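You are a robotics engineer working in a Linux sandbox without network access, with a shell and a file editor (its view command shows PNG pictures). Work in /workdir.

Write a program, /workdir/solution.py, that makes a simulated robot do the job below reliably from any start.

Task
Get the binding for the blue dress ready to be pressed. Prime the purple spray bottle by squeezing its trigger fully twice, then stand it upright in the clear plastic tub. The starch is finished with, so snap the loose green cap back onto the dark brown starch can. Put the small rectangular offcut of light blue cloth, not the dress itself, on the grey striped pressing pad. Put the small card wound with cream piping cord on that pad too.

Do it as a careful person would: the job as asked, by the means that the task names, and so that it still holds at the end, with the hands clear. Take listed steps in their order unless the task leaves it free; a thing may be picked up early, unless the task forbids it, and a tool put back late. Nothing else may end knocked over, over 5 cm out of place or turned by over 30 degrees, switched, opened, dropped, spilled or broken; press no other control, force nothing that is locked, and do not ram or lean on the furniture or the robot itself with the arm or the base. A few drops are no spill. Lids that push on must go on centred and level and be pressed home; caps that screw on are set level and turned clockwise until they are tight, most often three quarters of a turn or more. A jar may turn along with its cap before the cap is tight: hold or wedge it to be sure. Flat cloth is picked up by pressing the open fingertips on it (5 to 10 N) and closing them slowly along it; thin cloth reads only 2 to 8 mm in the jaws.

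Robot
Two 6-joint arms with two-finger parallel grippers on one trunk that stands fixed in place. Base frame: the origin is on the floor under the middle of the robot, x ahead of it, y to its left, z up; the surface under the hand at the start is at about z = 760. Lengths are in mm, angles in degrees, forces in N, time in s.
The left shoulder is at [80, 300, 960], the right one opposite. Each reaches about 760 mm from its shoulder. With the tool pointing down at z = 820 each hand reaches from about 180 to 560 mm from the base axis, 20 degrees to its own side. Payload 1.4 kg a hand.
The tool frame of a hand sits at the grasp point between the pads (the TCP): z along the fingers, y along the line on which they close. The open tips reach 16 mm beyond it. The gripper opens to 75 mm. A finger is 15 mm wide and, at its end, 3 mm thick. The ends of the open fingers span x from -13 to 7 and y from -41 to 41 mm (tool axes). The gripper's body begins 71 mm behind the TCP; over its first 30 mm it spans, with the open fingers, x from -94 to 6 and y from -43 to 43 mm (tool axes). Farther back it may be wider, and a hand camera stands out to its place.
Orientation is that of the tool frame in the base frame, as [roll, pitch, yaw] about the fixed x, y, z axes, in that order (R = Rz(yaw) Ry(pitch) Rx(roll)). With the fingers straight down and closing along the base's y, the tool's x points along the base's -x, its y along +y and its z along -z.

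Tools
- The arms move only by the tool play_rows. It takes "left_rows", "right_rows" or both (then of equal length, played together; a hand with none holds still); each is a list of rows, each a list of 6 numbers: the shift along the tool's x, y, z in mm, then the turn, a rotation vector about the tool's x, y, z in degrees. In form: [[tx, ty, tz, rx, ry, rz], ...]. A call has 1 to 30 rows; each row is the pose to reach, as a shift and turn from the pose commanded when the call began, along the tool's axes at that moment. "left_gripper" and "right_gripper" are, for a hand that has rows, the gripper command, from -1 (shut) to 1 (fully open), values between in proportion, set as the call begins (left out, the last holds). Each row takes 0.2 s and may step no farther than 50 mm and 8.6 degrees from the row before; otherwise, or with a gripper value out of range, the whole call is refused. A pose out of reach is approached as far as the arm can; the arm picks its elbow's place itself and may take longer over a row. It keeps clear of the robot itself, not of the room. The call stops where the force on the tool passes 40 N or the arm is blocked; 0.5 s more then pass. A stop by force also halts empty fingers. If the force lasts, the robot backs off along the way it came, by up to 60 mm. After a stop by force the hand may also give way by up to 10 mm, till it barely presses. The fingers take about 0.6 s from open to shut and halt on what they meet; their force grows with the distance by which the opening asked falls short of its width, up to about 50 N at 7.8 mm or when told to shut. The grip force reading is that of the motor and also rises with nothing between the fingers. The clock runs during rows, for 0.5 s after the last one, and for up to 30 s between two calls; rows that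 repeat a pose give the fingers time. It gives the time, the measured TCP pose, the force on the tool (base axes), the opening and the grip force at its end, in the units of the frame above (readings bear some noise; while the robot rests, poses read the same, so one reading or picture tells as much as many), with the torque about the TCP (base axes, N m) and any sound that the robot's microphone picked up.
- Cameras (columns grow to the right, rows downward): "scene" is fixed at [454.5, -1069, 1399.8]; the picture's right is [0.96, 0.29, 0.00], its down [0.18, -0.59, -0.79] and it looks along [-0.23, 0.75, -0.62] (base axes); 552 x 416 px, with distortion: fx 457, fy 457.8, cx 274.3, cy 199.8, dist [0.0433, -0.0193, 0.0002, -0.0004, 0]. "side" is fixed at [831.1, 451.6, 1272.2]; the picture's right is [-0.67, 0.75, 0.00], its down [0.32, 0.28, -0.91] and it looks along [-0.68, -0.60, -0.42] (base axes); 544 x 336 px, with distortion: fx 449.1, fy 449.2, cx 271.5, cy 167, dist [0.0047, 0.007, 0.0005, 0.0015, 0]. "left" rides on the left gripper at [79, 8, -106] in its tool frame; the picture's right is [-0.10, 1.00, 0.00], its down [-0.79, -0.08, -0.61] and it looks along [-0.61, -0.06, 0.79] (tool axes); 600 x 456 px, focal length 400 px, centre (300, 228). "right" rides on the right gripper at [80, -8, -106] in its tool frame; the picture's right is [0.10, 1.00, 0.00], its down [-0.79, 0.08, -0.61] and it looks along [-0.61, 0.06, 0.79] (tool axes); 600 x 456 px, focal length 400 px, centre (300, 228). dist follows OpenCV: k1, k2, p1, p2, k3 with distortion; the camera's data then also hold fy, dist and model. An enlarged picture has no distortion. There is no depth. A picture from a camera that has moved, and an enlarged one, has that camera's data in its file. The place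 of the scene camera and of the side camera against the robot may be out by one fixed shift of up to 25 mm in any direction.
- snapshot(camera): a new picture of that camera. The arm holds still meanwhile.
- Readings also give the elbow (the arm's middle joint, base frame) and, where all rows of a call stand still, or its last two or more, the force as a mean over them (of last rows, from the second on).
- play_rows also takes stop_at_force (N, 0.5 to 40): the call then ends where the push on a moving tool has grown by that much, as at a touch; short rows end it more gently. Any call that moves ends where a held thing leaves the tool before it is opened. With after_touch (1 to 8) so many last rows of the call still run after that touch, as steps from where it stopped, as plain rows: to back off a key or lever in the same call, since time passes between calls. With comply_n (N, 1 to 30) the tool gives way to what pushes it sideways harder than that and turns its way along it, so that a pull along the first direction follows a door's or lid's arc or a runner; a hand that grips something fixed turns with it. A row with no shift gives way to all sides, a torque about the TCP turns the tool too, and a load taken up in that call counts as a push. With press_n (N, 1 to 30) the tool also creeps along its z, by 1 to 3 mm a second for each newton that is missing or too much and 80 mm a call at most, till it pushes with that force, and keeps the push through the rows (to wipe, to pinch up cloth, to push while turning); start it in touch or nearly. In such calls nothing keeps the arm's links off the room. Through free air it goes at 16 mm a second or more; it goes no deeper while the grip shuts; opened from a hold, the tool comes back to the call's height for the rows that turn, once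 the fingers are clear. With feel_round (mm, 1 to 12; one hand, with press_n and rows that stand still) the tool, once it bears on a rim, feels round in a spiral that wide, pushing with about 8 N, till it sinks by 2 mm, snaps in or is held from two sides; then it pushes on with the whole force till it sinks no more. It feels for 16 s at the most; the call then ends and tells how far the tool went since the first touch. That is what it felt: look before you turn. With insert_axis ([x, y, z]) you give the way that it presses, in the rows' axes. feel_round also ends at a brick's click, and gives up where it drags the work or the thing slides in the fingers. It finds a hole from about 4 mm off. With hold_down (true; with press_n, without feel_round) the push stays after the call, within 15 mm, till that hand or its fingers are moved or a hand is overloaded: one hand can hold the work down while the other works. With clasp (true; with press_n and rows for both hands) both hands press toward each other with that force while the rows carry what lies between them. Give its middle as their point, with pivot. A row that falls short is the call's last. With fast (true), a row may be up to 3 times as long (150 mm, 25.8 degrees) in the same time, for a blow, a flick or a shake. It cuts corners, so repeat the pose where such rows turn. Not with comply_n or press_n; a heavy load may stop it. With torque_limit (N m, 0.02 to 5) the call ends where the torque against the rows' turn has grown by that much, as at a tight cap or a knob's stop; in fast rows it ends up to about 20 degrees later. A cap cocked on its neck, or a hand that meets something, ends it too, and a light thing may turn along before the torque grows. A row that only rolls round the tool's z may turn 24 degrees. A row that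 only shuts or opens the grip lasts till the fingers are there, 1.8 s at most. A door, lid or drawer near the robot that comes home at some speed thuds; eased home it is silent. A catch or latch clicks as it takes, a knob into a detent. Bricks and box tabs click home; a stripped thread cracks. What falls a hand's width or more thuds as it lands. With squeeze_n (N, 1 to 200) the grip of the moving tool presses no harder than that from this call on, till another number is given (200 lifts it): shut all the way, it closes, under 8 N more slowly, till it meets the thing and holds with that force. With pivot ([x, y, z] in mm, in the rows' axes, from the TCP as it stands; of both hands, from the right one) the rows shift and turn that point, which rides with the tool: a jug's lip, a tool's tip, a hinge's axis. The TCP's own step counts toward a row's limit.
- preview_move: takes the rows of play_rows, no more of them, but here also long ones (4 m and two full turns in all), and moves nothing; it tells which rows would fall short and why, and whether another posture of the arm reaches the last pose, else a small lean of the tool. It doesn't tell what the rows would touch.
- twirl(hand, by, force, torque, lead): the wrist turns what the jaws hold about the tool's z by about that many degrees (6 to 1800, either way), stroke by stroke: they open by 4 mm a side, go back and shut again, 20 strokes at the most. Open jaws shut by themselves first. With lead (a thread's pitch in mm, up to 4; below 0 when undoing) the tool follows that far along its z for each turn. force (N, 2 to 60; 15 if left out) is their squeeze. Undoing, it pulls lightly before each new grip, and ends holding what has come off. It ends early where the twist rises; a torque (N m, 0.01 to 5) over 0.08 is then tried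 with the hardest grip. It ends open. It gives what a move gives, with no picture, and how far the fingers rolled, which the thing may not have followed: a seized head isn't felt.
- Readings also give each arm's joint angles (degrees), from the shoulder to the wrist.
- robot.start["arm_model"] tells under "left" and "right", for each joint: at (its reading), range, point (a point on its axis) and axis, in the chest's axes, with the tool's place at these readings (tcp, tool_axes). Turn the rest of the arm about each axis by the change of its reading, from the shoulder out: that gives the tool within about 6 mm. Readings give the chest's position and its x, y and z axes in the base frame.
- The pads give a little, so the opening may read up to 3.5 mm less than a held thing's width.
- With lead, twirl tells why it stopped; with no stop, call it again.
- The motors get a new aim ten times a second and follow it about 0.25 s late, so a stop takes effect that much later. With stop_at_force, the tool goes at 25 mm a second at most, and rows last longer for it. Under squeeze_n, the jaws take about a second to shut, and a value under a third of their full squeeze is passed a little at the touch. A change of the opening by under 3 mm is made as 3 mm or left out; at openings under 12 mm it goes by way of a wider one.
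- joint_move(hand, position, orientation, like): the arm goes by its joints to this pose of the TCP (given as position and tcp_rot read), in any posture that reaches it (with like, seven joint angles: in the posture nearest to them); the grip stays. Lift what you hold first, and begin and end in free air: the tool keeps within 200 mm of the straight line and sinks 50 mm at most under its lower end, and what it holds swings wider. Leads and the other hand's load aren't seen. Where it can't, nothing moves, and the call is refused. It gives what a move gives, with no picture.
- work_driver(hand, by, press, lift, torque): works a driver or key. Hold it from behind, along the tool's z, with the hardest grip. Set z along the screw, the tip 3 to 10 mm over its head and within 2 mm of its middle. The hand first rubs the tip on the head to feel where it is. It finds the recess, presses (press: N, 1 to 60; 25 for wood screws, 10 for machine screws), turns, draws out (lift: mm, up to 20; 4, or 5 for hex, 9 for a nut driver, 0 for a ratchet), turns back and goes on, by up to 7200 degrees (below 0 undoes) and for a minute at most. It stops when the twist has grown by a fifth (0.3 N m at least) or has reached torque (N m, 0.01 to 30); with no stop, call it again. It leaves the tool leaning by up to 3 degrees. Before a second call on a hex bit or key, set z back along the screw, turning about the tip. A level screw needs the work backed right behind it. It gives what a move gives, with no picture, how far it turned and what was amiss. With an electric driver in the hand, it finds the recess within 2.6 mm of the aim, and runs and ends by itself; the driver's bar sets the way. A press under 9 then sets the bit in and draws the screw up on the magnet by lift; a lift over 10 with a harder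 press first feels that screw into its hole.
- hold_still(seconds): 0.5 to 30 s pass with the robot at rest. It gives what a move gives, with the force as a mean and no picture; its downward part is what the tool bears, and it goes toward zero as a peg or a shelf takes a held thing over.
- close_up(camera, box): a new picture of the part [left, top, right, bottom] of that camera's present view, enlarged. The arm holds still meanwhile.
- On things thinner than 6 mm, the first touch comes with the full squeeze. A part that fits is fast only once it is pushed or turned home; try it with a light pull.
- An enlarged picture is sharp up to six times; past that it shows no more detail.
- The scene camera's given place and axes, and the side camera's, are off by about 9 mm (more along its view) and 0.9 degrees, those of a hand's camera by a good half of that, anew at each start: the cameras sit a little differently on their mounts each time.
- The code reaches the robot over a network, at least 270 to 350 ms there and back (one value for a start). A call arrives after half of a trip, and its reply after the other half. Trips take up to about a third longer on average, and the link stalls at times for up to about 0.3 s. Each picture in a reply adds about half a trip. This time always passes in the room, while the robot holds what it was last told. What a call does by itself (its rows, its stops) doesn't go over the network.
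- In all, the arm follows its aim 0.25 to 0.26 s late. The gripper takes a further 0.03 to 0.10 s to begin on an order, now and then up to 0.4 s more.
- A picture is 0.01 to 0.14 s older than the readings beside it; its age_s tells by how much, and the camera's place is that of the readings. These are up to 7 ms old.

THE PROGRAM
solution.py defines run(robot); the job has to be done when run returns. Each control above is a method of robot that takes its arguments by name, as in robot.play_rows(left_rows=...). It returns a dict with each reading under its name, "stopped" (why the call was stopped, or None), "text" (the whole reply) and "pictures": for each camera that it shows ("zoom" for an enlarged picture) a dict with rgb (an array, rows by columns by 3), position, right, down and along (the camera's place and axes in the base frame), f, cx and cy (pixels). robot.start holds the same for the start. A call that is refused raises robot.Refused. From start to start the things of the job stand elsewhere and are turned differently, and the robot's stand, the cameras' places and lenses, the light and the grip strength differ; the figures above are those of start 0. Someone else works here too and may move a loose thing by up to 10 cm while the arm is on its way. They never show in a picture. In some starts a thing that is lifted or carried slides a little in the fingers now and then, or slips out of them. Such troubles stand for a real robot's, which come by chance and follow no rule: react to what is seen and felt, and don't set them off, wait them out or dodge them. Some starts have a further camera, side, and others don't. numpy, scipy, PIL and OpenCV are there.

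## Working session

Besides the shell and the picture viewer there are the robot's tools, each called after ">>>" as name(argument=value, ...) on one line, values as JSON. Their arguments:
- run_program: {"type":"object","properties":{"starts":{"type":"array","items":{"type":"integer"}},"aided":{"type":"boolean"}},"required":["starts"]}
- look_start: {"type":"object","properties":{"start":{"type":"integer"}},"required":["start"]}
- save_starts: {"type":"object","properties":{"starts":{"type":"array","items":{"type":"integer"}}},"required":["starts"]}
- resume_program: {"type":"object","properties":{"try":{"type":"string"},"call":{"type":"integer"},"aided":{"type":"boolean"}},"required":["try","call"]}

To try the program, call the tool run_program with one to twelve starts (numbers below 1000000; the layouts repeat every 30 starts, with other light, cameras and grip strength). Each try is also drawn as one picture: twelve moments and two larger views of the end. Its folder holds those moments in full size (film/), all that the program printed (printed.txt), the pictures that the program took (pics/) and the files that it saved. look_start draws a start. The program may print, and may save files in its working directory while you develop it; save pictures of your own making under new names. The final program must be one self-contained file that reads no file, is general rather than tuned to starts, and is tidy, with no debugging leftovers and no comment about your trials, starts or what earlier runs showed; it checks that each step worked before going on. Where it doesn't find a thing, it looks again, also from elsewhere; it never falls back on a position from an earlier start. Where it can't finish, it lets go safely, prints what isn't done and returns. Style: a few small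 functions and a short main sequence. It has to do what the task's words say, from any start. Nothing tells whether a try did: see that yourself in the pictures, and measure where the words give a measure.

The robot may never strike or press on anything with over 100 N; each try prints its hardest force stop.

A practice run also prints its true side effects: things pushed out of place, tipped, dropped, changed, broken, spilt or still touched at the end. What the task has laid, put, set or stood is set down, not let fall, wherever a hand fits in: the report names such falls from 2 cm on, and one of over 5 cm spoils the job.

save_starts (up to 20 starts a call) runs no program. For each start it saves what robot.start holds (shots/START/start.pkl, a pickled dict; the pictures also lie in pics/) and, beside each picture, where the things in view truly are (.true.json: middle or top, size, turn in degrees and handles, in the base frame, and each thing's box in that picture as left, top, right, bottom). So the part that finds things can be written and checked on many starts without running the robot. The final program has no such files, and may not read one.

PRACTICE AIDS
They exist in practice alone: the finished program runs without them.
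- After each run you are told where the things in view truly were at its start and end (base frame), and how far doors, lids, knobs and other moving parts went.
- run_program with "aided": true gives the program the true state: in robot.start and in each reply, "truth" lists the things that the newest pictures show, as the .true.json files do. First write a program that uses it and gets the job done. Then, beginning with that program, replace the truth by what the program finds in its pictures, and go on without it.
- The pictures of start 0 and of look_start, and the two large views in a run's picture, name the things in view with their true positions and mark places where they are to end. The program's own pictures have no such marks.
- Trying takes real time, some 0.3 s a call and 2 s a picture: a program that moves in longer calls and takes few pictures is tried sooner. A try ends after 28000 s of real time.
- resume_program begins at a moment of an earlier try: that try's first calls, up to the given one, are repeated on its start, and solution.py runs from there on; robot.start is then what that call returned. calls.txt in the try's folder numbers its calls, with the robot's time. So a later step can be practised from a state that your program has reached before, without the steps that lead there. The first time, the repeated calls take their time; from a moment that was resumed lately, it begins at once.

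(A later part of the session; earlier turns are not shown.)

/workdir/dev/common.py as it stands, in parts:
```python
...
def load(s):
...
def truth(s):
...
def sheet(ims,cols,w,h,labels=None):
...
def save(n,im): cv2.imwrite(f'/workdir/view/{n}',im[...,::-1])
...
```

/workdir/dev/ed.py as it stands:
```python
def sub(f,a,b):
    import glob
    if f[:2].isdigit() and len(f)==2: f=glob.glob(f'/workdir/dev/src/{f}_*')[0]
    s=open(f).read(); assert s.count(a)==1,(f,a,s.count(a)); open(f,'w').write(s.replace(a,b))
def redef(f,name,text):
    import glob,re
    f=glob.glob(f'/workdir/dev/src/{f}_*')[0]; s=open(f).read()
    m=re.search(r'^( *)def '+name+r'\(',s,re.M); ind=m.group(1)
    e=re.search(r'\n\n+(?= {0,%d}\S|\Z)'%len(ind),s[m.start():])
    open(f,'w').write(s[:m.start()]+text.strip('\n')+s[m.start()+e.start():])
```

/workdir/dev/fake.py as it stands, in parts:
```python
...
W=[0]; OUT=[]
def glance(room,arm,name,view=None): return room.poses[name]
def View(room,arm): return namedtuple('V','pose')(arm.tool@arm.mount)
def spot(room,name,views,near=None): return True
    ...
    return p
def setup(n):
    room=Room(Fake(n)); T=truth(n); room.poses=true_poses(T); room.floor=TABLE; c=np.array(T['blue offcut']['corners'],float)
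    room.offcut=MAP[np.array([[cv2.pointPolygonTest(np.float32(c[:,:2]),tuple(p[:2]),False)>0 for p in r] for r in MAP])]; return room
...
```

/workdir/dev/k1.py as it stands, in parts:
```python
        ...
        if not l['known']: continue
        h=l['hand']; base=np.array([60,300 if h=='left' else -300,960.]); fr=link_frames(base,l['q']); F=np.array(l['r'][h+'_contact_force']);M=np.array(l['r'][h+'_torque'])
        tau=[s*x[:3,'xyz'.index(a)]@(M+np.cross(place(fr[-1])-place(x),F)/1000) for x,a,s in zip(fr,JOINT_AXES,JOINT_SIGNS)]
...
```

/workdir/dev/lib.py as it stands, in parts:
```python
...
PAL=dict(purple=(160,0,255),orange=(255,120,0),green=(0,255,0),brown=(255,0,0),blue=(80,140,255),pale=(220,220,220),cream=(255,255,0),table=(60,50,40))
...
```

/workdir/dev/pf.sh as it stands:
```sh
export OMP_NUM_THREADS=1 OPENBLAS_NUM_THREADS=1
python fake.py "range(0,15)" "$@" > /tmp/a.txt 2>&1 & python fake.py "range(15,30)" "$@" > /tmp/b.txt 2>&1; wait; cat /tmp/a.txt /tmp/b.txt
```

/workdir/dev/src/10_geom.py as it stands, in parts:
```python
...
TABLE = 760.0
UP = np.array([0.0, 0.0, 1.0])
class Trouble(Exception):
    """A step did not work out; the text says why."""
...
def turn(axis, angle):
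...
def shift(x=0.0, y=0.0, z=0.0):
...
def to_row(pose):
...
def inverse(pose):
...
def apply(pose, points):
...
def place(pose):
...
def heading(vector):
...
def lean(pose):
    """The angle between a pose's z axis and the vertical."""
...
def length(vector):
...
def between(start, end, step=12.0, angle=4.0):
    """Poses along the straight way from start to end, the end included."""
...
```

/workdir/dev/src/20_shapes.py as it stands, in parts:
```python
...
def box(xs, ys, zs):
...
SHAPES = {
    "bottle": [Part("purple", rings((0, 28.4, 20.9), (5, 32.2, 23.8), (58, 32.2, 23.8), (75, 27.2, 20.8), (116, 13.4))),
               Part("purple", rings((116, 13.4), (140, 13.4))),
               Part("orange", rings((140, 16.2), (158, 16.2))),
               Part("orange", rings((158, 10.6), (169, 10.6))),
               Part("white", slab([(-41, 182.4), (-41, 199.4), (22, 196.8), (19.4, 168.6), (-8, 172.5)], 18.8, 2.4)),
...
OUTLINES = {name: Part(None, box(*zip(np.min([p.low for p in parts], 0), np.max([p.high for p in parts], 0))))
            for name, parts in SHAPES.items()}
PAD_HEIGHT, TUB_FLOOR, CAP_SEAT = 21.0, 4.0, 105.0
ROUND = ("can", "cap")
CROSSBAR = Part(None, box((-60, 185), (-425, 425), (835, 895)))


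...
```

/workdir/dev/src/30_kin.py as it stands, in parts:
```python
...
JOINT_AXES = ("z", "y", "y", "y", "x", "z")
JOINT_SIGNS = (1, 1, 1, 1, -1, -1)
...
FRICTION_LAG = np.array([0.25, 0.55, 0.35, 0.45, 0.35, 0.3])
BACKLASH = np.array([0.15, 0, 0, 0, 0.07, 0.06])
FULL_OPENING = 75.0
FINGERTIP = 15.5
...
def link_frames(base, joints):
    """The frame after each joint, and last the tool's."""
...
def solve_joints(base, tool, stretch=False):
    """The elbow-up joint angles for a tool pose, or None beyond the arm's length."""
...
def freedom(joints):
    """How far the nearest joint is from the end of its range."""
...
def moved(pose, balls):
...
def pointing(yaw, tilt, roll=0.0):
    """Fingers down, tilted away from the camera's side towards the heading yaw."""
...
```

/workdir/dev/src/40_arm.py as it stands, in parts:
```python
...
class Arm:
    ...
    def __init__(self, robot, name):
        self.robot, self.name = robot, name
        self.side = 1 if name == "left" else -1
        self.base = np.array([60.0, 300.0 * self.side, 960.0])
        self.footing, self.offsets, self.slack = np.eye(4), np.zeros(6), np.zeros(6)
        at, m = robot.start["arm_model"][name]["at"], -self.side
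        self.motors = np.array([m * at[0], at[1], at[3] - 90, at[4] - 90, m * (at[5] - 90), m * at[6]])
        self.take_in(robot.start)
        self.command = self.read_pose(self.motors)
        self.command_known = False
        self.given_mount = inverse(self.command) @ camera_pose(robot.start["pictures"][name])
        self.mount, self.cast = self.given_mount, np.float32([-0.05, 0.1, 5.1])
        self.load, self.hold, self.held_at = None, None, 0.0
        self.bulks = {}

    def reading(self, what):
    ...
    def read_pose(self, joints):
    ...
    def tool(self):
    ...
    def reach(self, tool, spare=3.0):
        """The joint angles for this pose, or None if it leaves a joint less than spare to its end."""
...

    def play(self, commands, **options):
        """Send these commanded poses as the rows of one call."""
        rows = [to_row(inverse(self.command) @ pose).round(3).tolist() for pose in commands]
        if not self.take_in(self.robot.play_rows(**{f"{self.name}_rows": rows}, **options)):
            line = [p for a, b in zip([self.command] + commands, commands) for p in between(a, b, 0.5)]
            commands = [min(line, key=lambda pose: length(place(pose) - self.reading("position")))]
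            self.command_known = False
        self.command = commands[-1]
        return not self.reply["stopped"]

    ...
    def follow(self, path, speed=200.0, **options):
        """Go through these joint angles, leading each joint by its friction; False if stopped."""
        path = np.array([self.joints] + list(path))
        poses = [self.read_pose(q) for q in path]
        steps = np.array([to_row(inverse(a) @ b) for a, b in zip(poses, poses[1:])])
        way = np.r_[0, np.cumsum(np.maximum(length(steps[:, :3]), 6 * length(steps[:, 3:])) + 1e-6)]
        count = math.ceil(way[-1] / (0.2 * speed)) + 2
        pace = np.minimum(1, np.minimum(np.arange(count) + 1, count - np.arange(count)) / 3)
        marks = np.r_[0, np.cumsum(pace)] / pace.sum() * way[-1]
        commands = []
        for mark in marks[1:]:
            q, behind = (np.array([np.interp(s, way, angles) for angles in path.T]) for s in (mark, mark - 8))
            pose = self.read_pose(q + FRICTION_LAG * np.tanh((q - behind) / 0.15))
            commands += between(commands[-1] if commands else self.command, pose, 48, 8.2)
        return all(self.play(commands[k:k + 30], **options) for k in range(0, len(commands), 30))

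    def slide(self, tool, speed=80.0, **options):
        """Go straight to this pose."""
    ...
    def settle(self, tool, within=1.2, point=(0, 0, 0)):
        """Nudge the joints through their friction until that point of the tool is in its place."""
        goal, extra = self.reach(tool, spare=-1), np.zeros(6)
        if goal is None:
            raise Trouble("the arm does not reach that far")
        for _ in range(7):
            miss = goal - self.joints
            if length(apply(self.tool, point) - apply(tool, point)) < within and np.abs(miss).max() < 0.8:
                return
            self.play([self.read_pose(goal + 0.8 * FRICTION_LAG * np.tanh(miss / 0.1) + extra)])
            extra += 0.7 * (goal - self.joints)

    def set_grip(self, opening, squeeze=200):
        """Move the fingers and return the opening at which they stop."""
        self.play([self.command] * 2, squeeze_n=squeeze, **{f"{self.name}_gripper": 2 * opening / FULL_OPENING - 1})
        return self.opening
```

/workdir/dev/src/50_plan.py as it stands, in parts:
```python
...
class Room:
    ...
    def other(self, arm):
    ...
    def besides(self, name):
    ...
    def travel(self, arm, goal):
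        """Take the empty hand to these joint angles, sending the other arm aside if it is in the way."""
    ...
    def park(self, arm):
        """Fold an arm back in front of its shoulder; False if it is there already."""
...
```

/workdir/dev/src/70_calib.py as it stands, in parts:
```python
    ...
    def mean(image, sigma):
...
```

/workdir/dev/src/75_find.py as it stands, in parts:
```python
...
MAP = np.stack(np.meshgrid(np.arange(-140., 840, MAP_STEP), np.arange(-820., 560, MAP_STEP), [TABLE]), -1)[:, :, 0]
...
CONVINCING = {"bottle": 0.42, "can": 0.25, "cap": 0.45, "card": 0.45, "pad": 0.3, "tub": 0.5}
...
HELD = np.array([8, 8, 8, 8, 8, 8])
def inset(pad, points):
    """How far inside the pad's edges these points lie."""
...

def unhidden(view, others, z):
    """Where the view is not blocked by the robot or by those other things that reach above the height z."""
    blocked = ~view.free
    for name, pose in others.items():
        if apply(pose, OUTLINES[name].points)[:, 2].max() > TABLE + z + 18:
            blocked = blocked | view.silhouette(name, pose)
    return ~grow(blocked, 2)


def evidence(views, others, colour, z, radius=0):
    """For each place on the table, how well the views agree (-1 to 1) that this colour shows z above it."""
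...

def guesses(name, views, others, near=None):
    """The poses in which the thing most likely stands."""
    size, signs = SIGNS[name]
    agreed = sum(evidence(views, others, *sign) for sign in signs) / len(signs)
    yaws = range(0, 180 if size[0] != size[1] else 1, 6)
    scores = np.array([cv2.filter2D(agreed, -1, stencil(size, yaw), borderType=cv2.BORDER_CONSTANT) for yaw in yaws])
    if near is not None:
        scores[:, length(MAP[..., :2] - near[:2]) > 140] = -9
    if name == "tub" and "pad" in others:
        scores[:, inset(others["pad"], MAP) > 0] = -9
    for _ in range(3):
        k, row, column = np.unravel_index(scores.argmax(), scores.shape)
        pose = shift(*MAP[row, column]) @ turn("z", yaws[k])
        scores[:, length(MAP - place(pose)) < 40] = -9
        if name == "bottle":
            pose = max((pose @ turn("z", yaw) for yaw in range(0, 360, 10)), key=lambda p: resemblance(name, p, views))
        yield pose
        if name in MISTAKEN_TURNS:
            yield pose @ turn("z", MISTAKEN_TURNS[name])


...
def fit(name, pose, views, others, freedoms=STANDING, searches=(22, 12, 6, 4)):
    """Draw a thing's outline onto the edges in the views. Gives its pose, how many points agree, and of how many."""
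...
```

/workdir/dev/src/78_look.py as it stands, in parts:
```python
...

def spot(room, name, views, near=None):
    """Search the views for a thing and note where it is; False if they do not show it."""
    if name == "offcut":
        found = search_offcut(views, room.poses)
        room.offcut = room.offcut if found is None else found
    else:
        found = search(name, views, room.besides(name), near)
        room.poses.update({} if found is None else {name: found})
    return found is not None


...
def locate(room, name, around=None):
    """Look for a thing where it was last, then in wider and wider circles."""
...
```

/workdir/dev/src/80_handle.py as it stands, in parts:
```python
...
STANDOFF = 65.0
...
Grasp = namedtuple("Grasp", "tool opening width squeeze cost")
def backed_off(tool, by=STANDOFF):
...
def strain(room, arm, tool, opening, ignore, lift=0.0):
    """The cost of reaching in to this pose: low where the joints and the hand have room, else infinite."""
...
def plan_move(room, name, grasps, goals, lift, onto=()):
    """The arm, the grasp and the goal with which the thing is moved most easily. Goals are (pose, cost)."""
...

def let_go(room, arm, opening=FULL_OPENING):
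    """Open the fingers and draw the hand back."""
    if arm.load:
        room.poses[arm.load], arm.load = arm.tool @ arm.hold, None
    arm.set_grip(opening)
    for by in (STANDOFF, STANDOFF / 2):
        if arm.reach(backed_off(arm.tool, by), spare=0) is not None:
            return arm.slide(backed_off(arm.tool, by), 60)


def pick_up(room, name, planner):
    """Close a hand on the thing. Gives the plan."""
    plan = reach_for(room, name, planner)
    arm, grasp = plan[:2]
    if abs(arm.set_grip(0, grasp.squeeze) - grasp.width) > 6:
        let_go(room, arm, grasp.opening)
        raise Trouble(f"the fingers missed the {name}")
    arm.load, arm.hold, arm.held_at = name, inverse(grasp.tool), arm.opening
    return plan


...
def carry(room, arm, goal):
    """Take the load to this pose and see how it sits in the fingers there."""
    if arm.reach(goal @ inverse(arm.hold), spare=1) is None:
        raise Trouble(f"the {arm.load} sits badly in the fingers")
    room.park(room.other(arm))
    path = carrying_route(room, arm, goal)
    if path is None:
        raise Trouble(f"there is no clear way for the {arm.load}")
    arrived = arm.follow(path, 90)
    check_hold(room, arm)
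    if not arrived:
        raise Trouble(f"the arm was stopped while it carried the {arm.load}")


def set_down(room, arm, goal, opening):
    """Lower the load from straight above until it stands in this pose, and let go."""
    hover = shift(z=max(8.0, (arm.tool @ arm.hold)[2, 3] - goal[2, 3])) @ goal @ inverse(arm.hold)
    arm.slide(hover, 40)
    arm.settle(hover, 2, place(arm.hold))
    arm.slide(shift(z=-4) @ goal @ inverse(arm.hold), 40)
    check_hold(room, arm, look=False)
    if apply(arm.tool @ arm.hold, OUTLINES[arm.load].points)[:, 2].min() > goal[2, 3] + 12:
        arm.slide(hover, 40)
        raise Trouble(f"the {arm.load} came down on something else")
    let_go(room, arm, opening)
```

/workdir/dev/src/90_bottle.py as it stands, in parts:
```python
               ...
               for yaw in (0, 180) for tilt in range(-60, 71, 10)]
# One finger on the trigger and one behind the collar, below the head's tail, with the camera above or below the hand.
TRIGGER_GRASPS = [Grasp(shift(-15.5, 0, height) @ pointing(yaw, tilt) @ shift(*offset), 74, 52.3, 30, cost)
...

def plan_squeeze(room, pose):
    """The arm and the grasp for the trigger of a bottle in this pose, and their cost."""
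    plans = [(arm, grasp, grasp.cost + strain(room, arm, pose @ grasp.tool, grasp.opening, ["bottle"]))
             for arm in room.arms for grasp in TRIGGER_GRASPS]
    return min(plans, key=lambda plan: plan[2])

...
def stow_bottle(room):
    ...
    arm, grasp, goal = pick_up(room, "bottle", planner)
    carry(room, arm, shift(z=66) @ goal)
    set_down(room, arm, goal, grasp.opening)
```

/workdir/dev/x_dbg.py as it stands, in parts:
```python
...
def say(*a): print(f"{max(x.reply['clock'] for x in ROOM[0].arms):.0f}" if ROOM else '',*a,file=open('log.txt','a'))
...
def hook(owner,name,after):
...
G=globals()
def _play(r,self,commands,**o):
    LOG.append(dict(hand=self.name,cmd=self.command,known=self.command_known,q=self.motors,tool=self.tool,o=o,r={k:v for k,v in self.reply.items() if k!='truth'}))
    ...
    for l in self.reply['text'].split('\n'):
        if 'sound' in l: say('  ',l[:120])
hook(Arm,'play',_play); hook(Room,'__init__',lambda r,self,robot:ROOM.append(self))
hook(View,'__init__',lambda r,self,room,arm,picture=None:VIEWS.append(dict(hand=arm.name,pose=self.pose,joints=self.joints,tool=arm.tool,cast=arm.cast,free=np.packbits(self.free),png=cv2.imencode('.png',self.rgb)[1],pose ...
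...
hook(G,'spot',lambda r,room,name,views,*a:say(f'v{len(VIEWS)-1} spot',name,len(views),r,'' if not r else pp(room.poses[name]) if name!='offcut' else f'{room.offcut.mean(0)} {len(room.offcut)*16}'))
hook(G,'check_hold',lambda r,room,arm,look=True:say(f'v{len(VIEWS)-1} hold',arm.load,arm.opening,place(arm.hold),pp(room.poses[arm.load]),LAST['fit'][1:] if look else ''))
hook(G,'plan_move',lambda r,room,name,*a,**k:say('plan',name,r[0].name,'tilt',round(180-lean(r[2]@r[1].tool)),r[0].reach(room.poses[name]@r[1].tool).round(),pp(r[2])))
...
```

View /workdir/view/s.png

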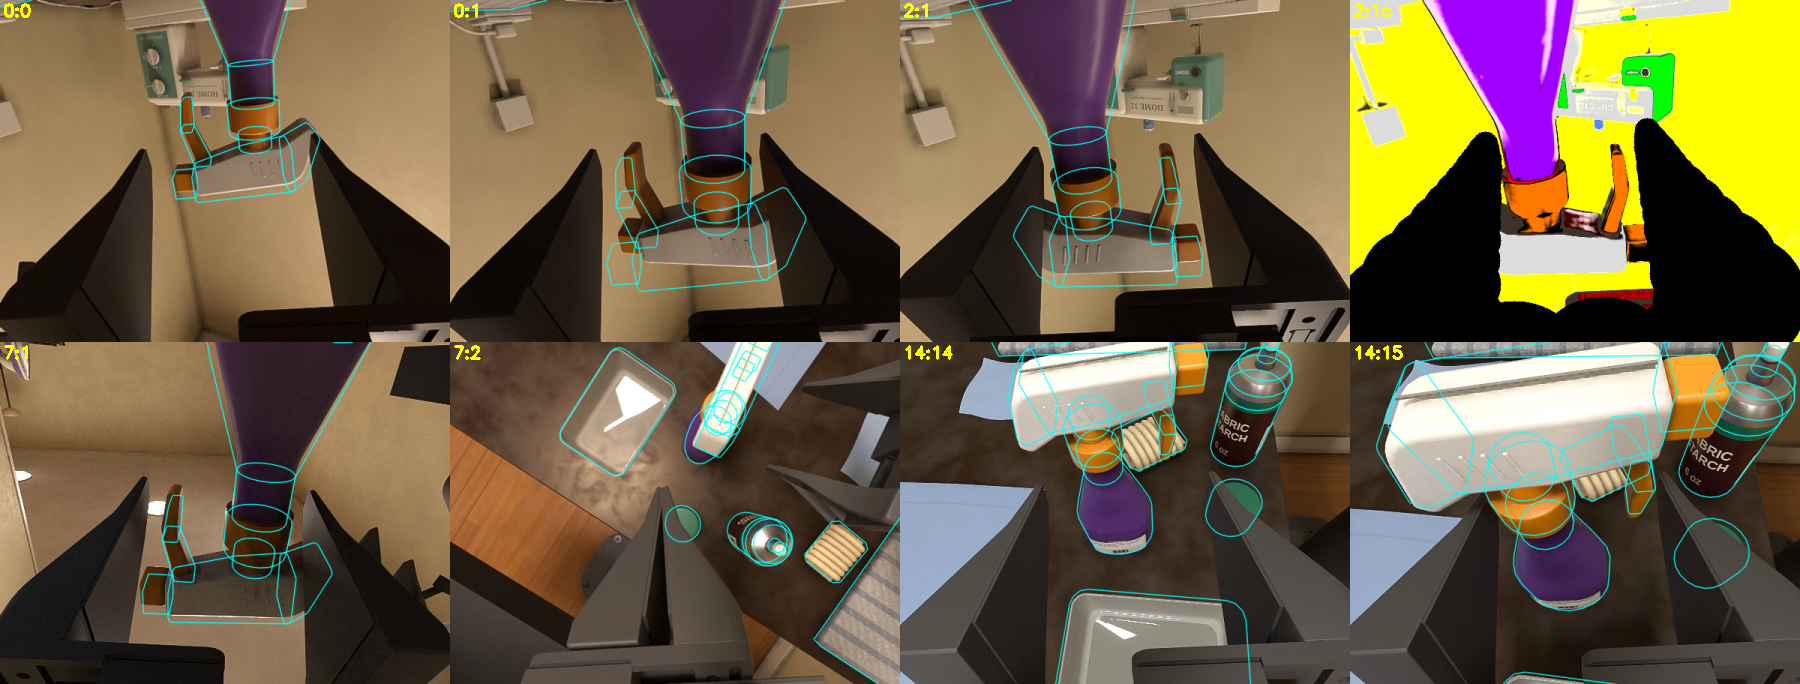

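```bash
cd /workdir/dev; python - <<'E'
from ed import *
s=open('src/90_bottle.py').read(); a=s.index('# One finger on the trigger'); b=s.index('\n\ndef plan_squeeze')
s=s[:a]+'''# One finger on the trigger and one behind the collar, their straight edges just below the head's tail.
TRIGGER_GRASPS = [Grasp(shift(-15.5, 0, height) @ pointing(yaw, tilt) @ shift(-7), 74, 52, 30, cost)
                  for yaw in (90, -90) for tilt, height, cost in [(-75, 152.5, 0), (-65, 151.5, 0.5), (-57, 150, 2)]]
'''+s[b:]
open('src/90_bottle.py','w').write(s)
E
bash pf.sh prime_bottle
cat > k3.py <<'E'
from lib import *
import sys
for s in (0,15,16):
  L=pickle.load(open(f'/workdir/runs/012_start{s}/log.pkl','rb')); X=[];Y=[]
  for l in L:
    h=l['hand']; F=np.array(l['r'][h+'_contact_force']);M=np.array(l['r'][h+'_torque'])
    if not l['known'] or F[2]<7 or h=='left': continue
    base=np.array([60,-300,960.]); fr=link_frames(base,l['q'])
    tau=[sg*x[:3,'xyz'.index(a)]@(M+np.cross(place(fr[-1])-place(x),F)/1000) for x,a,sg in zip(fr,JOINT_AXES,JOINT_SIGNS)]
    d=l['q']-solve_joints(base,l['cmd'],True); X.append(np.radians(d));Y.append(tau)
    if s==15: print(l['q'].round(),d,np.array(tau),F)
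  X=np.array(X);Y=np.array(Y); print(len(X),(X*Y).sum(0)/(X*X).sum(0),np.array([np.corrcoef(X[:,i],Y[:,i])[0,1].round(3) for i in range(6)]))
E
python k3.py
```

```text
0 botR57/g35/f26 0s
1 botL57/g40/f32 0s
2 botR60/g40/f67 h20 botL65/g40/f18 0s
3 botL31/g40/f37 h25 botL58/g28/f27 1s
4 botL31/g40/f47 h25 botL65/g40/f23 0s
5 botR40/g40/f37 h21 botR66/g40/f14 1s
6 botR40/g40/f48 h21 botR58/g39/f17 0s
7 botL57/g40/f10 0s
8 botL31/g40/f42 h24 botL65/g38/f21 1s
9 botL30/g40/f41 h21 botL65/g40/f20 1s
10 botL31/g40/f50 h25 botL66/g40/f21 1s
11 botR60/g40/f31 h21 botL65/g40/f18 1s
12 botL31/g40/f48 h25 botL65/g36/f23 0s
13 botL50/g40/f39 h21 botL65/g40/f14 1s
14 botL65/g40/f21 0s
15 botL65/g36/f24 0s
16 botL57/g40/f31 0s
17 botL31/g40/f48 h25 botL57/g40/f31 1s
18 botR71/g36/f62 h24 botL66/g36/f20 1s
19 botL57/g40/f30 0s
20 botL41/g40/f36 h26 botL65/g40/f19 1s
21 botL41/g40/f40 h26 botL65/g40/f11 1s
22 botL31/g40/f47 h25 botL65/g31/f23 1s
23 botR50/g40/f39 h21 botL65/g40/f18 1s
24 botL31/g40/f44 h25 botL65/g40/f19 1s
25 botL60/g40/f29 h26 botR66/g36/f11 1s
26 botL40/g40/f47 h21 botL66/g40/f19 1s
27 botL65/g40/f14 0s
28 botL31/g40/f48 h25 botL65/g36/f22 1s
29 botR50/g40/f73 h20 botL64/g40/f24 1s
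3 [ 6.85 67.29 72.43 11.37 -4.85 13.47] [-0.76  1.    0.99  0.97  0.82 -1.  ]
[  4.  40.   5. -43.  -1.  -0.] [ 0.02 -2.45 -0.94  2.8  -0.1   0.34] [-0.   -3.1  -1.22  0.73  0.02 -0.02] [-1.2 -0.2  9.7]
[  5.  40.   5. -42.  -3.  -0.] [ 0.26 -3.66 -1.08  5.25 -1.4   0.38] [ 0.49 -4.74 -1.76  1.16 -0.28  0.06] [-2.4  1.1 14.9]
[  5.  40.   5. -41.  -4.   0.] [ 0.66 -5.19 -1.5   8.58 -2.93  0.78] [ 1.07 -5.61 -1.75  1.64 -0.57  0.01] [-4.1  2.2 18.1]
[  5.  42.   3. -38.  -4.   0.] [ 0.75 -5.03 -1.18  9.79 -3.04  0.87] [ 1.03 -5.87 -1.12  2.52 -0.63  0.12] [-6.3  2.1 20.3]
[  5.  39.   7. -43.  -4.   0.] [ 0.58 -4.87 -2.45  8.21 -3.12  0.7 ] [ 0.96 -7.71 -3.99  0.96 -0.67  0.09] [ 0.2  2.6 22.9]
[  6.  40.   5. -41.  -4.   1.] [ 0.12 -5.35 -1.2   8.53 -2.42  0.14] [ 0.03 -6.09 -1.82  1.92 -0.19 -0.05] [-4.3 -0.7 20. ]
[  5.  40.   5. -41.  -5.   0.] [ 1.5  -5.14 -1.56  8.69 -3.65  1.62] [ 1.31 -6.3  -2.16  1.82 -0.81  0.22] [-3.6  3.4 20.5]
[  5.  40.   5. -40.  -5.   0.] [ 0.53 -2.61 -0.85  5.74 -3.63  0.75] [ 0.4  -3.42 -1.49  0.74 -0.51  0.07] [-0.7  1.1 10.7]
[  4.  19.  43. -90.  -1.  -0.] [ 0.26 -2.09 -0.88  2.35  0.08  0.21] [-0.11 -3.28 -1.14  0.12  0.06  0.01] [-4.4 -0.6 12.3]
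[  4.  19.  43. -91.  -2.  -0.] [ 0.2  -3.85 -1.19  3.82 -0.46  0.16] [ 0.35 -5.28 -1.36  0.49 -0.18  0.03] [-8.7  0.2 20.6]
[ -5.  43.   3. -38. -30. -44.] [ 0.01 -2.32 -1.1   2.71 -0.29  0.26] [ 0.06 -2.49 -0.87  0.69 -0.29  0.11] [-1.1 -0.1  7.9]
[ -5.  43.   2. -38. -31. -44.] [-0.22 -3.33 -1.55  4.34 -0.93  0.62] [-0.23 -3.96 -1.63  0.87 -0.44  0.15] [-0.9 -0.9 12.1]
[ -6.  43.   2. -38. -31. -44.] [-0.59 -4.88 -1.88  6.49 -1.72  0.96] [-0.24 -5.91 -1.56  2.08 -0.72  0.33] [-4.4 -1.3 19.6]
13 [58.8  71.39 72.93 11.89 11.45  8.88] [0.9  0.91 0.81 0.84 0.79 0.7 ]
19 [83.38 71.66 85.57 11.62 10.38 13.85] [0.97 0.89 0.76 0.83 0.64 0.81]
```

```bash
cd /workdir/dev; cat > k4.py <<'E'
from lib import *
import sys
for f in sorted(glob.glob(f'/workdir/runs/{sys.argv[1]}_*/log.pkl')):
  for l in pickle.load(open(f,'rb')):
    h=l['hand']; F=np.array(l['r'][h+'_contact_force']);w=l['r'][h+'_grip_width']
    if not (22<w<25.5): continue
    base=np.array([60,300 if h=='left' else -300,960.])
    print(f[-10:-8],l['r']['clock'],w,place(l['tool']).round(),F,l['r'][h+'_torque'],l['q']-solve_joints(base,l['cmd'],True),l['q'].round())
E
python k4.py 011; python - <<'E'
from lib import *
T=truth(2)
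for k in ('small spray bottle','starch can','starch can cap','card of piping cord','blue offcut'): print(T[k])
E
```

```text
t2 109.5 23.9 [499.  31. 945.] [-0.2 -0.6  0.8] [-0.06, 0.14, -0.01] [-0.12 -0.53  0.17  0.11  0.03 -0.03] [ 32.  32.  -9. -70. -20. -15.]
t2 115.0 23.9 [487.  56. 947.] [-4.4 -7.8 -4.7] [0.09, -0.02, 0.09] [-0.35  0.2   1.14  1.55 -1.27 -0.41] [ 46.  43. -30. -48.  32.  36.]
t2 117.9 23.9 [485.  58. 947.] [2.3 3.6 1. ] [-0.04, 0.22, 0.09] [-0.17  0.95 -0.28  2.76 -1.3   0.04] [ 47.  41. -26. -52.  34.  35.]
t2 119.0 23.9 [485.  58. 947.] [-3.7 -4.7 -4. ] [0.03, -0.03, 0.02] [-0.11  0.81  0.32  2.6  -1.26 -0.37] [ 47.  41. -26. -53.  34.  35.]
t2 120.0 23.9 [487.  60. 950.] [-1.1 -0.3 -5.2] [0.03, 0.06, 0.01] [-0.15  0.91  0.67  2.97 -1.81 -0.15] [ 47.  41. -26. -54.  34.  36.]
t2 121.1 23.9 [489.  61. 951.] [-1.7 -2.9 -3.8] [0.02, 0.08, -0.01] [-0.21  1.16  0.81  3.18 -1.99 -0.05] [ 47.  41. -26. -54.  35.  35.]
t2 122.2 23.9 [490.  61. 952.] [-5.4 -7.7 -6.1] [0.1, 0.03, 0.0] [-0.27  1.43  0.9   3.31 -2.04 -0.14] [ 47.  41. -26. -54.  35.  36.]
t2 123.3 23.9 [490.  62. 953.] [ 0.3 -1.2 -4.2] [0.04, 0.1, 0.02] [-0.13  1.59  1.06  3.31 -1.75  0.19] [ 47.  41. -26. -55.  35.  36.]
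t2 124.4 23.9 [491.  63. 955.] [-7.1 -8.9 -7.8] [0.01, -0.07, -0.02] [-0.09  1.81  0.93  3.12 -1.15  0.09] [ 47.  41. -26. -55.  35.  36.]
t2 125.5 23.9 [490.  63. 955.] [-4.5 -5.6 -5. ] [0.14, 0.04, 0.07] [ 0.17  1.99  0.31  2.86 -1.43  0.11] [ 47.  41. -26. -55.  35.  36.]
t2 127.2 23.9 [487.  61. 946.] [4.9 7.1 4.8] [-0.14, 0.42, 0.06] [ 0.04  0.16 -1.07  2.53 -0.98 -0.37] [ 47.  41. -25. -55.  34.  35.]
{'name': 'small spray bottle', 'centre': [512.0, 42.0, 861.0], 'size': [98.0, 47.0, 202.0], 'yaw': -124.0, 'tilt': 0, 'foot_top_z': [760.0, 962.0], 'box': [213, 246, 292, 436]}
{'name': 'starch can', 'centre': [398.0, 1.0, 823.0], 'size': [52.0, 52.0, 126.0], 'yaw': 113.0, 'tilt': 0, 'foot_top_z': [760.0, 886.0], 'box': [187, 170, 243, 273]}
{'name': 'starch can cap', 'centre': [390.0, 90.0, 777.0], 'size': [45.0, 45.0, 34.0], 'yaw': -90.0, 'tilt': 0, 'foot_top_z': [760.0, 794.0], 'box': [278, 155, 323, 210]}
{'name': 'card of piping cord', 'centre': [447.0, -89.0, 775.0], 'size': [70.0, 60.0, 30.0], 'yaw': -95.0, 'tilt': 0, 'foot_top_z': [760.0, 790.0], 'box': [114, 219, 156, 256]}
{'name': 'blue offcut', 'centre': [655.0, -104.0, 761.0], 'corners': [[735.0, -159.0, 767.0], [741.0, -54.0, 760.0], [574.0, -57.0, 760.0], [568.0, -164.0, 761.0]], 'top_z': 767.0, 'own_corners': [[568.0, -164.0, 761.0], [735.0, -159.0, 767.0], [741.0, -54.0, 760.0], [574.0, -57.0, 760.0]], 'lies_open': 1.0, 'box': [189, 304, 238, 379]}
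```

```bash
cd /workdir/dev; python - <<'E'
from ed import *
sub('30','BACKLASH = np','STIFFNESS = np.array([80, 80, 80, 10, 10, 10]) * 1000 * math.pi / 180  # N mm per degree\nBACKLASH = np')
sub('40','''        self.bulks = {}
''','''        self.lift, self.bearing = 0.0, np.zeros(3)  # the upward force that the hand exerts, and where on the tool
        self.bulks = {}
''')
sub('40','''    def play(self, commands, **options):
        """Send these commanded poses as the rows of one call."""
''','''    def aim(self, joints):
        """The pose to command so that the soft joints exert the hand's force at these angles."""
        frames = self.frames(joints)
        point = apply(frames[-1], self.bearing)
        levers = [sign * frame[:3, "xyz".index(axis)] @ np.cross(point - place(frame), UP)
                  for frame, axis, sign in zip(frames, JOINT_AXES, JOINT_SIGNS)]
        return self.read_pose(joints + self.lift * np.array(levers) / STIFFNESS)

    def play(self, poses, **options):
        """Command these poses, one a row and more where a step is too long; False if stopped."""
        poses = [pose for a, b in zip([self.command] + poses, poses) for pose in between(a, b, 48, 8.2)]
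        return all(self.call(poses[k:k + 30], options) for k in range(0, len(poses), 30))

    def call(self, commands, options):
''')
sub('40','''            pose = self.read_pose(q + FRICTION_LAG * np.tanh((q - behind) / 0.15))
            commands += between(commands[-1] if commands else self.command, pose, 48, 8.2)
        return all(self.play(commands[k:k + 30], **options) for k in range(0, len(commands), 30))
''','''            commands.append(self.aim(q + FRICTION_LAG * np.tanh((q - behind) / 0.15)))
        return self.play(commands, **options)
''')
sub('40','self.play([self.read_pose(goal + 0.8','self.play([self.aim(goal + 0.8')
sub('40','''    def set_grip(''','''    def press(self, force, rows=3):
        """Stay in place and, over so many rows, come to press down with this force."""
        commands = []
        for self.lift in np.linspace(self.lift, -force, rows + 1)[1:]:
            commands.append(self.aim(self.joints))
        return self.play(commands)

    def set_grip(''')
sub('20','ROUND = ("can", "cap")\n','ROUND = ("can", "cap")\nWEIGHTS = {"bottle": 3.0, "cap": 0.1, "card": 0.3}\n')
sub('75','''def unhidden(''','''def ground(things, point):
    """The height of what a thing rests on at this place."""
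    if "tub" in things and (np.abs(apply(inverse(things["tub"]), point)) < OUTLINES["tub"].high - 10)[:2].all():
        return TABLE + TUB_FLOOR
    return TABLE + PAD_HEIGHT * ("pad" in things and inset(things["pad"], point) > 0)


def unhidden(''')
sub('75','''def guesses(name, views, others, near=None):''','def guesses(name, views, others):')
sub('75','''    if near is not None:
        scores[:, length(MAP[..., :2] - near[:2]) > 140] = -9
''','')
sub('75','''pose = shift(*MAP[row, column]) @''','''pose = shift(*MAP[row, column, :2], ground(others, MAP[row, column])) @''')
sub('75','length(MAP - place(pose)) < 40','length(MAP - MAP[row, column]) < 40')
redef('75','search','''
def search(name, views, others, last=None):
    """The thing's pose, or None if the views do not show it. last is where it was before."""
    starts = [*([] if last is None else [last]), *guesses(name, views, others)]
    pose, agree, count = max((fit(name, start, views, others) for start in starts), key=lambda f: f[1] / (f[2] + 30))
    return pose if agree > CONVINCING[name] * (count + 20) else None
''')
sub('78','def spot(room, name, views, near=None):','def spot(room, name, views):')
sub('78','room.besides(name), near)','room.besides(name), room.poses.get(name))')
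redef('80','let_go','''
def let_go(room, arm, opening=FULL_OPENING):
    """Open the fingers and draw the hand back."""
    if arm.lift:
        arm.press(0)
    if arm.load in SHAPES:
        room.poses[arm.load] = arm.tool @ arm.hold
    arm.load = None
    arm.set_grip(opening)
    for by in (STANDOFF, STANDOFF / 2):
        if arm.reach(backed_off(arm.tool, by), spare=0) is not None:
            return arm.slide(backed_off(arm.tool, by), 60)
''')
sub('80','''inverse(grasp.tool), arm.opening
''','''inverse(grasp.tool), arm.opening
    arm.lift, arm.bearing = WEIGHTS[name], apply(arm.hold, (0, 0, OUTLINES[name].high[2] / 3))
''')
redef('80','check_hold','''
def check_hold(room, arm, view=None):
    """Make sure that the load is still in the fingers and, given a view, see how it sits there."""
    name = arm.load
    room.poses[name] = arm.tool @ arm.hold
    if arm.opening < arm.held_at / 2:
        arm.load, arm.lift = None, 0.0
        raise Trouble(f"the {name} slipped out of the fingers")
    if view:
        pose, agree, count = fit(name, room.poses[name], [view], room.besides(name), HELD, (40, 22, 12, 6, 4))
        if agree > 0.3 * (count + 10):
            room.poses[name], arm.hold = pose, inverse(arm.tool) @ pose
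''')
sub('80','''    check_hold(room, arm)
''','''    check_hold(room, arm, View(room, arm))
''')
sub('80','check_hold(room, arm, look=False)','check_hold(room, arm)')
sub('80','''def set_down(''','''def hover(room, arm, target, goal, height):
    """Carry the load that high above its goal on the target, following the target if it was moved. Gives the goal."""
    on_target = inverse(room.poses[target]) @ goal
    for _ in range(3):
        carry(room, arm, shift(z=height) @ goal)
        seen = glance(room, arm, target)
        if seen is None:
            locate(room, target)
        before, goal = goal, (room.poses[target] if seen is None else seen) @ on_target
        if length(place(goal) - place(before)) < 20:
            return goal
    raise Trouble(f"the {target} does not stay in its place")


def set_down(''')
sub('80','''    hover = shift(z=max(8.0, (arm.tool @ arm.hold)[2, 3] - goal[2, 3])) @ goal @ inverse(arm.hold)
    arm.slide(hover, 40)
    arm.settle(hover, 2, place(arm.hold))
''','''    above = shift(z=max(8.0, (arm.tool @ arm.hold)[2, 3] - goal[2, 3])) @ goal @ inverse(arm.hold)
    arm.slide(above, 40)
    arm.settle(above, 2, place(arm.hold))
''')
sub('80','arm.slide(hover, 40)','arm.slide(above, 40)')
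sub('90','''    carry(room, arm, shift(z=66) @ goal)
    set_down(room, arm, goal, grasp.opening)
''','''    set_down(room, arm, hover(room, arm, "tub", goal, 62), grasp.opening)
''')
sub('x_dbg.py',"lambda r,room,arm,look=True:","lambda r,room,arm,look=None:")
sub('x_dbg.py',"def _play(r,self,commands,**o):","def _play(r,self,commands,o):")
sub('x_dbg.py',"hook(Arm,'play',_play)","hook(Arm,'call',_play)")
sub('x_dbg.py',"if 'sound' in l:","if not l.startswith(('clock','left_','right_','chest','stopped')) and l.strip():")
open('src/92_cap.py','w').write('''# ---------------------------------------------------------------- the cap

CAP_GRASPS = [Grasp(shift(z=22) @ pointing(yaw, tilt) @ shift(3), 66, 45, 20, abs(tilt - 10) / 10)
              for yaw in range(0, 360, 20) for tilt in (-10, 10, 25, 40)]


def press_cap(room, arm, seat):
    """Centre the held cap just over the can's rim, then press it home."""
    for height in (42, 14):
        arm.slide(shift(z=height) @ seat @ inverse(arm.hold), 40)
        view = View(room, arm)
        check_hold(room, arm, view)
        can = glance(room, arm, "can", view)
        if can is None:
            raise Trouble("the can is not under the cap")
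        seat = can @ shift(z=CAP_SEAT) @ turn("z", to_row(inverse(can) @ seat)[5])
        arm.settle(shift(z=height) @ seat @ inverse(arm.hold), 0.8, place(arm.hold))
    arm.slide(seat @ inverse(arm.hold), 15)
    for f in (5, 10, 15, 20, 25, 30):
        arm.press(f)
        say(f, to_row(inverse(seat) @ arm.tool @ arm.hold), arm.reading("contact_force"), arm.opening)
    view = View(room, arm)
    check_hold(room, arm, view)
    glance(room, arm, "can", view)


def cap_can(room):
    def planner():
        seats = [(room.poses["can"] @ shift(z=CAP_SEAT) @ turn("z", yaw), 0) for yaw in range(0, 360, 20)]
        return plan_move(room, "cap", CAP_GRASPS, seats, 45, ["can"])

    arm, grasp, seat = pick_up(room, "cap", planner)
    press_cap(room, arm, hover(room, arm, "can", seat, 45))
    let_go(room, arm, grasp.opening)


''')
open('src/94_pad.py','w').write('''# ---------------------------------------------------------------- the offcut and the card

PINCH = 40.0
CARD_GRASPS = [Grasp(shift(z=21) @ pointing(yaw, tilt) @ shift(3), FULL_OPENING, 59, 10, abs(tilt) / 20)
               for yaw in (0, 180) for tilt in range(-45, 61, 15)]


def pad_spots(room, margin):
    """Places on the pad that are at least that far from its edges."""
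    x, y, z = OUTLINES["pad"].high - (margin, margin, 0)
    return apply(room.poses["pad"], box(np.linspace(-x, x, 7), np.linspace(-y, y, 5), [z]))


def touching(point, yaw, tilt):
    """The tool's pose with the lowest edge of its fingertips at this point."""
    return shift(*point) @ pointing(yaw, tilt) @ shift(-7, 0, -FINGERTIP)


def plan_pinch(room):
    """The arm and its poses for pinching the offcut near its leading edge and for leaving it on the pad."""
    cloth, centre = room.offcut, room.offcut.mean(0)
    goal = min(pad_spots(room, 135), key=lambda point: length(point - centre))
    way = (goal - centre) * (1, 1, 0) / length(goal - centre)
    options = []
    for point, arm, swing, tilt in itertools.product(cloth[::11], room.arms, (-25, 0, 25), (5, 15, 25, 35, 45)):
        yaw = heading(point - arm.base) + swing
        cost = ((cloth - point) @ way).max() / 6 + length(np.cross(point - centre, way)) / 20 + tilt / 6 + abs(swing) / 20
        options.append((cost, arm, point, yaw, tilt))
    least, plan = math.inf, None
    for cost, arm, point, yaw, tilt in sorted(options, key=lambda option: option[0]):
        start, end = touching(point, yaw, tilt), touching(goal + way * length(point - centre), yaw, tilt)
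        under = apply(shift(*point) @ turn("z", yaw), box((-14, 14), (-PINCH / 2 - 10, 0, PINCH / 2 + 10), [0]))
        cost += cdist(under, cloth).min(1).clip(3).mean() * 4
        if cost + 7.4 < least:
            cost += max(strain(room, arm, tool, PINCH, ["pad"], 45) for tool in (start, end))
            if cost < least:
                least, plan = cost, (arm, start, end)
    if plan is None:
        raise Trouble("no hand gets at the offcut")
    return plan


def offcut_in_place(room, arm):
    """Whether this hand sees the offcut where it was."""
    blue = evidence([View(room, arm)], room.poses, "blue", np.median(room.offcut[:, 2]) - TABLE + 2)
    away = cdist(MAP[blue != 0][:, :2], room.offcut[:, :2]).min(1)
    agree = (blue[blue != 0] > 0) == (away < 3)
    say('offcut in place', (away < 3).sum(), agree[away < 30].mean())
    return (away < 3).sum() > 60 and agree[away < 30].mean() > 0.8


def pinch_offcut(room):
    """Press the open fingertips on the offcut and close them along it. Gives the arm and where to take it."""
    arm, start, end = plan_pinch(room)
    say('pinch', arm.name, pp(start), pp(end), arm.reach(start))
    room.park(room.other(arm))
    room.travel(arm, arm.reach(shift(z=45) @ start))
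    arm.set_grip(PINCH)
    offcut_in_place(room, arm)
    arm.slide(start, 40)
    arm.bearing = np.array([7, 0, FINGERTIP])
    arm.press(8)
    say(place(arm.tool) - place(start), arm.reading("contact_force"))
    arm.set_grip(0, 7)
    arm.load, arm.held_at = "offcut", arm.set_grip(0, 40)
    arm.press(0)
    return arm, end


def lay_offcut(room):
    locate(room, "offcut")
    arm, end = pinch_offcut(room)
    above = shift(z=25) @ end
    arm.slide(shift(z=above[2, 3] - arm.tool[2, 3]) @ arm.tool, 40)
    say(arm.opening); View(room, arm); zoom(room, place(arm.tool))
    arm.slide(above, 60)
    arm.slide(shift(z=2) @ end, 40)
    say(arm.opening)
    let_go(room, arm, PINCH + 10)
    zoom(room, place(end), 200)


def lay_card(room):
    def planner():
        def cost(point):
            free = min(length(room.offcut - point).min(), inset(room.poses["pad"], point) - 10)
            return max(0, 70 - free) / 4 + length(point - place(card)) / 100

        card = room.poses["card"]
        goals = [(shift(*point) @ turn("z", heading(card[:, 0]) + yaw), cost(point) + abs(yaw) / 60)
                 for point in sorted(pad_spots(room, 70), key=cost)[:12] for yaw in range(-90, 91, 30)]
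        return plan_move(room, "card", CARD_GRASPS, goals, 40, ["pad"])

    locate(room, "offcut")
    arm, grasp, goal = pick_up(room, "card", planner)
    carry(room, arm, shift(z=18) @ goal)
    set_down(room, arm, goal, grasp.opening)


''')
sub('fake.py','def setup(n):','''def say(*a): pass
def zoom(*a): pass
def pp(*a): pass
def offcut_in_place(room,arm): W[0]=4; OUT.append(f"clo{arm.name[0].upper()}{180-lean(arm.tool):.0f}/f{freedom(arm.joints):.0f}"); return True
def setup(n):''')
E
bash pf.sh prime_bottle stow_bottle cap_can lay_offcut lay_card
```

```text
0 botR57/g35/f26 botR41/g40/f47 h67 !!no hand can move the cap from where it is cloR5/f49 carR14/g14/f46 !!the fingers missed the card 3s
1 botL57/g40/f32 botL31/g40/f50 h66 capL10/g34/f55 h157 cloR25/f38 carR15/g13/f23 !!the fingers missed the card 7s
2 botR60/g40/f67 h20 botL63/g40/f22 botL34/g40/f41 h67 capL40/g33/f46 h156 cloR25/f27 carR15/g28/f4 !!the fingers missed the card 7s
3 botL31/g40/f37 h25 botL58/g37/f26 botL33/g40/f50 h67 capR25/g31/f59 h161 cloR5/f23 carR1/g40/f37 !!the fingers missed the card 8s
4 botL31/g40/f47 h25 botL66/g40/f22 botL33/g40/f47 h67 capL10/g40/f52 h158 cloR5/f26 carR1/g40/f21 !!the fingers missed the card 7s
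5 botR40/g40/f37 h21 botR67/g40/f12 botL44/g40/f44 h67 capR10/g11/f32 h157 cloR15/f22 carR45/g9/f53 !!the fingers missed the card 6s
6 botR40/g40/f48 h21 botR67/g40/f13 botR63/g40/f60 h67 !!the bottle came down on something else capL10/g16/f32 h159 cloR26/f34 carR1/g40/f26 !!the fingers missed the card 7s
7 botL57/g40/f10 botL31/g40/f43 h68 capL40/g33/f35 h156 cloR15/f22 carR15/g11/f58 !!the fingers missed the card 6s
8 botL31/g40/f42 h24 botL66/g40/f20 botL33/g40/f49 h68 capR25/g38/f63 h162 cloR5/f23 !!no hand can move the card from where it is 8s
9 botL30/g40/f41 h21 botL66/g40/f18 botL33/g40/f43 h67 capL10/g11/f33 h158 cloR35/f23 carR15/g19/f52 !!the fingers missed the card 8s
10 botL31/g40/f50 h25 botL66/g40/f19 botL33/g40/f48 h68 capL25/g33/f45 h156 cloR15/f22 carR30/g27/f19 !!the fingers missed the card 7s
11 botR60/g40/f31 h21 botL63/g40/f23 botL43/g40/f57 h67 capL11/g40/f59 h158 cloR35/f25 carR30/g37/f34 !!the fingers missed the card 7s
12 botL31/g40/f48 h25 botL66/g40/f22 botL33/g40/f47 h68 capR10/g34/f31 h162 cloR15/f22 !!no hand can move the card from where it is 9s
13 botL50/g40/f39 h21 botL67/g40/f11 botL53/g40/f58 h67 capL10/g14/f19 h158 cloR25/f34 carR30/g30/f27 !!the fingers missed the card 9s
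14 botL65/g40/f21 botL31/g40/f43 h66 capL10/g16/f37 !!there is no clear way for the cap cloR35/f24 !!no hand can move the card from where it is 9s
15 botL65/g36/f24 botL31/g40/f49 h67 capL10/g30/f20 h157 cloR25/f23 carR30/g-2/f55 !!the fingers missed the card 7s
16 botL57/g40/f31 botL31/g40/f48 h67 capL25/g37/f38 h155 cloR25/f38 !!no hand can move the card from where it is 6s
17 botL31/g40/f48 h25 botL57/g40/f30 botL33/g40/f49 h67 capL25/g29/f50 h156 cloR35/f23 carR15/g31/f13 !!the fingers missed the card 6s
18 botR71/g36/f62 h24 !!the bottle came down on something else botL43/g40/f52 h68 capL10/g16/f35 h185 cloR26/f27 carR15/g12/f51 !!the fingers missed the card 5s
19 botL57/g40/f30 botL31/g40/f42 h66 capR10/g14/f28 !!there is no clear way for the cap cloR15/f30 carR1/g29/f31 !!the fingers missed the card 8s
20 botL41/g40/f36 h26 botL67/g40/f17 botL33/g40/f44 h67 capL25/g23/f54 h151 cloR35/f24 carR30/g36/f58 !!the fingers missed the card 8s
21 botL41/g40/f40 h26 botL59/g40/f12 botL33/g40/f43 h69 capR25/g38/f69 h160 cloR15/f32 carR1/g28/f37 !!the fingers missed the card 7s
22 botL31/g40/f47 h25 botL65/g36/f22 botL33/g40/f51 h67 capL11/g35/f55 h159 cloR25/f38 !!no hand can move the card from where it is 8s
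23 botR50/g40/f39 h21 botL63/g40/f22 botL33/g40/f45 h67 capL40/g30/f24 h157 cloR5/f20 carR1/g9/f34 !!the fingers missed the card 6s
24 botL31/g40/f44 h25 botL66/g40/f17 botL33/g40/f44 h67 capL25/g37/f42 h158 cloR25/f38 carR1/g37/f44 !!the fingers missed the card 9s
25 botL60/g40/f29 h26 botR73/g40/f10 botL43/g40/f47 h67 capL25/g30/f55 h155 cloR25/f41 carR30/g37/f53 !!the fingers missed the card 8s
26 botL40/g40/f47 h21 botL67/g40/f16 botL43/g40/f57 h67 capR10/g27/f46 h155 cloR15/f28 carR1/g21/f47 !!the fingers missed the card 7s
27 botL65/g40/f14 botL40/g40/f47 h66 capL25/g38/f59 h156 cloR25/f27 !!no hand can move the card from where it is 6s
28 botL31/g40/f48 h25 botL66/g40/f22 botL33/g40/f47 h67 capL10/g15/f44 h153 cloR25/f38 carR1/g40/f30 !!the fingers missed the card 5s
29 botR50/g40/f73 h20 botL63/g40/f25 botL33/g40/f46 h67 capR25/g30/f45 h161 cloR5/f26 carR15/g27/f49 !!the fingers missed the card 7s
```

```bash
cd /workdir/dev; python - <<'E'
from ed import *
sub('fake.py','def say(*a): pass','STIFFNESS=STIFFNESS*1e4\ndef say(*a): pass')
sub('94','59, 10,','59, 12,')
E
cat > top.py <<'E'
exec(open('/workdir/dev/fake.py').read().split("if __name__")[0])
def topview(room,n):
    im=np.full((420,440,3),255,np.uint8); c=place(room.poses['card'])
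    px=lambda X:np.int32(((X[:,:2]-c[:2])*(1,-1)*1.0+210)*16)
    for k,P in room.poses.items():
        for p in SHAPES[k]: cv2.polylines(im,[cv2.convexHull(px(apply(P,p.points)))],True,tuple(int(.7*v) for v in PAL.get(p.colour,(90,90,90))),1,cv2.LINE_AA,4)
    cv2.polylines(im,[cv2.convexHull(px(room.offcut))],True,(0,0,255),1,cv2.LINE_AA,4)
    cv2.polylines(im,[cv2.convexHull(px(CROSSBAR.points))],True,(0,0,0),1,cv2.LINE_AA,4)
    cv2.polylines(im,[px(apply(room.poses['card'],[(0,-41,0),(0,41,0)]))],True,(255,0,0),1,cv2.LINE_AA,4)
    return im
ns=eval(sys.argv[1]); save('s.png',sheet([topview(setup(n),n) for n in ns],4,440,420,[str(n) for n in ns]))
E
python top.py 8,12,14,16,22,27,0,19
```

```text
(no output)
```

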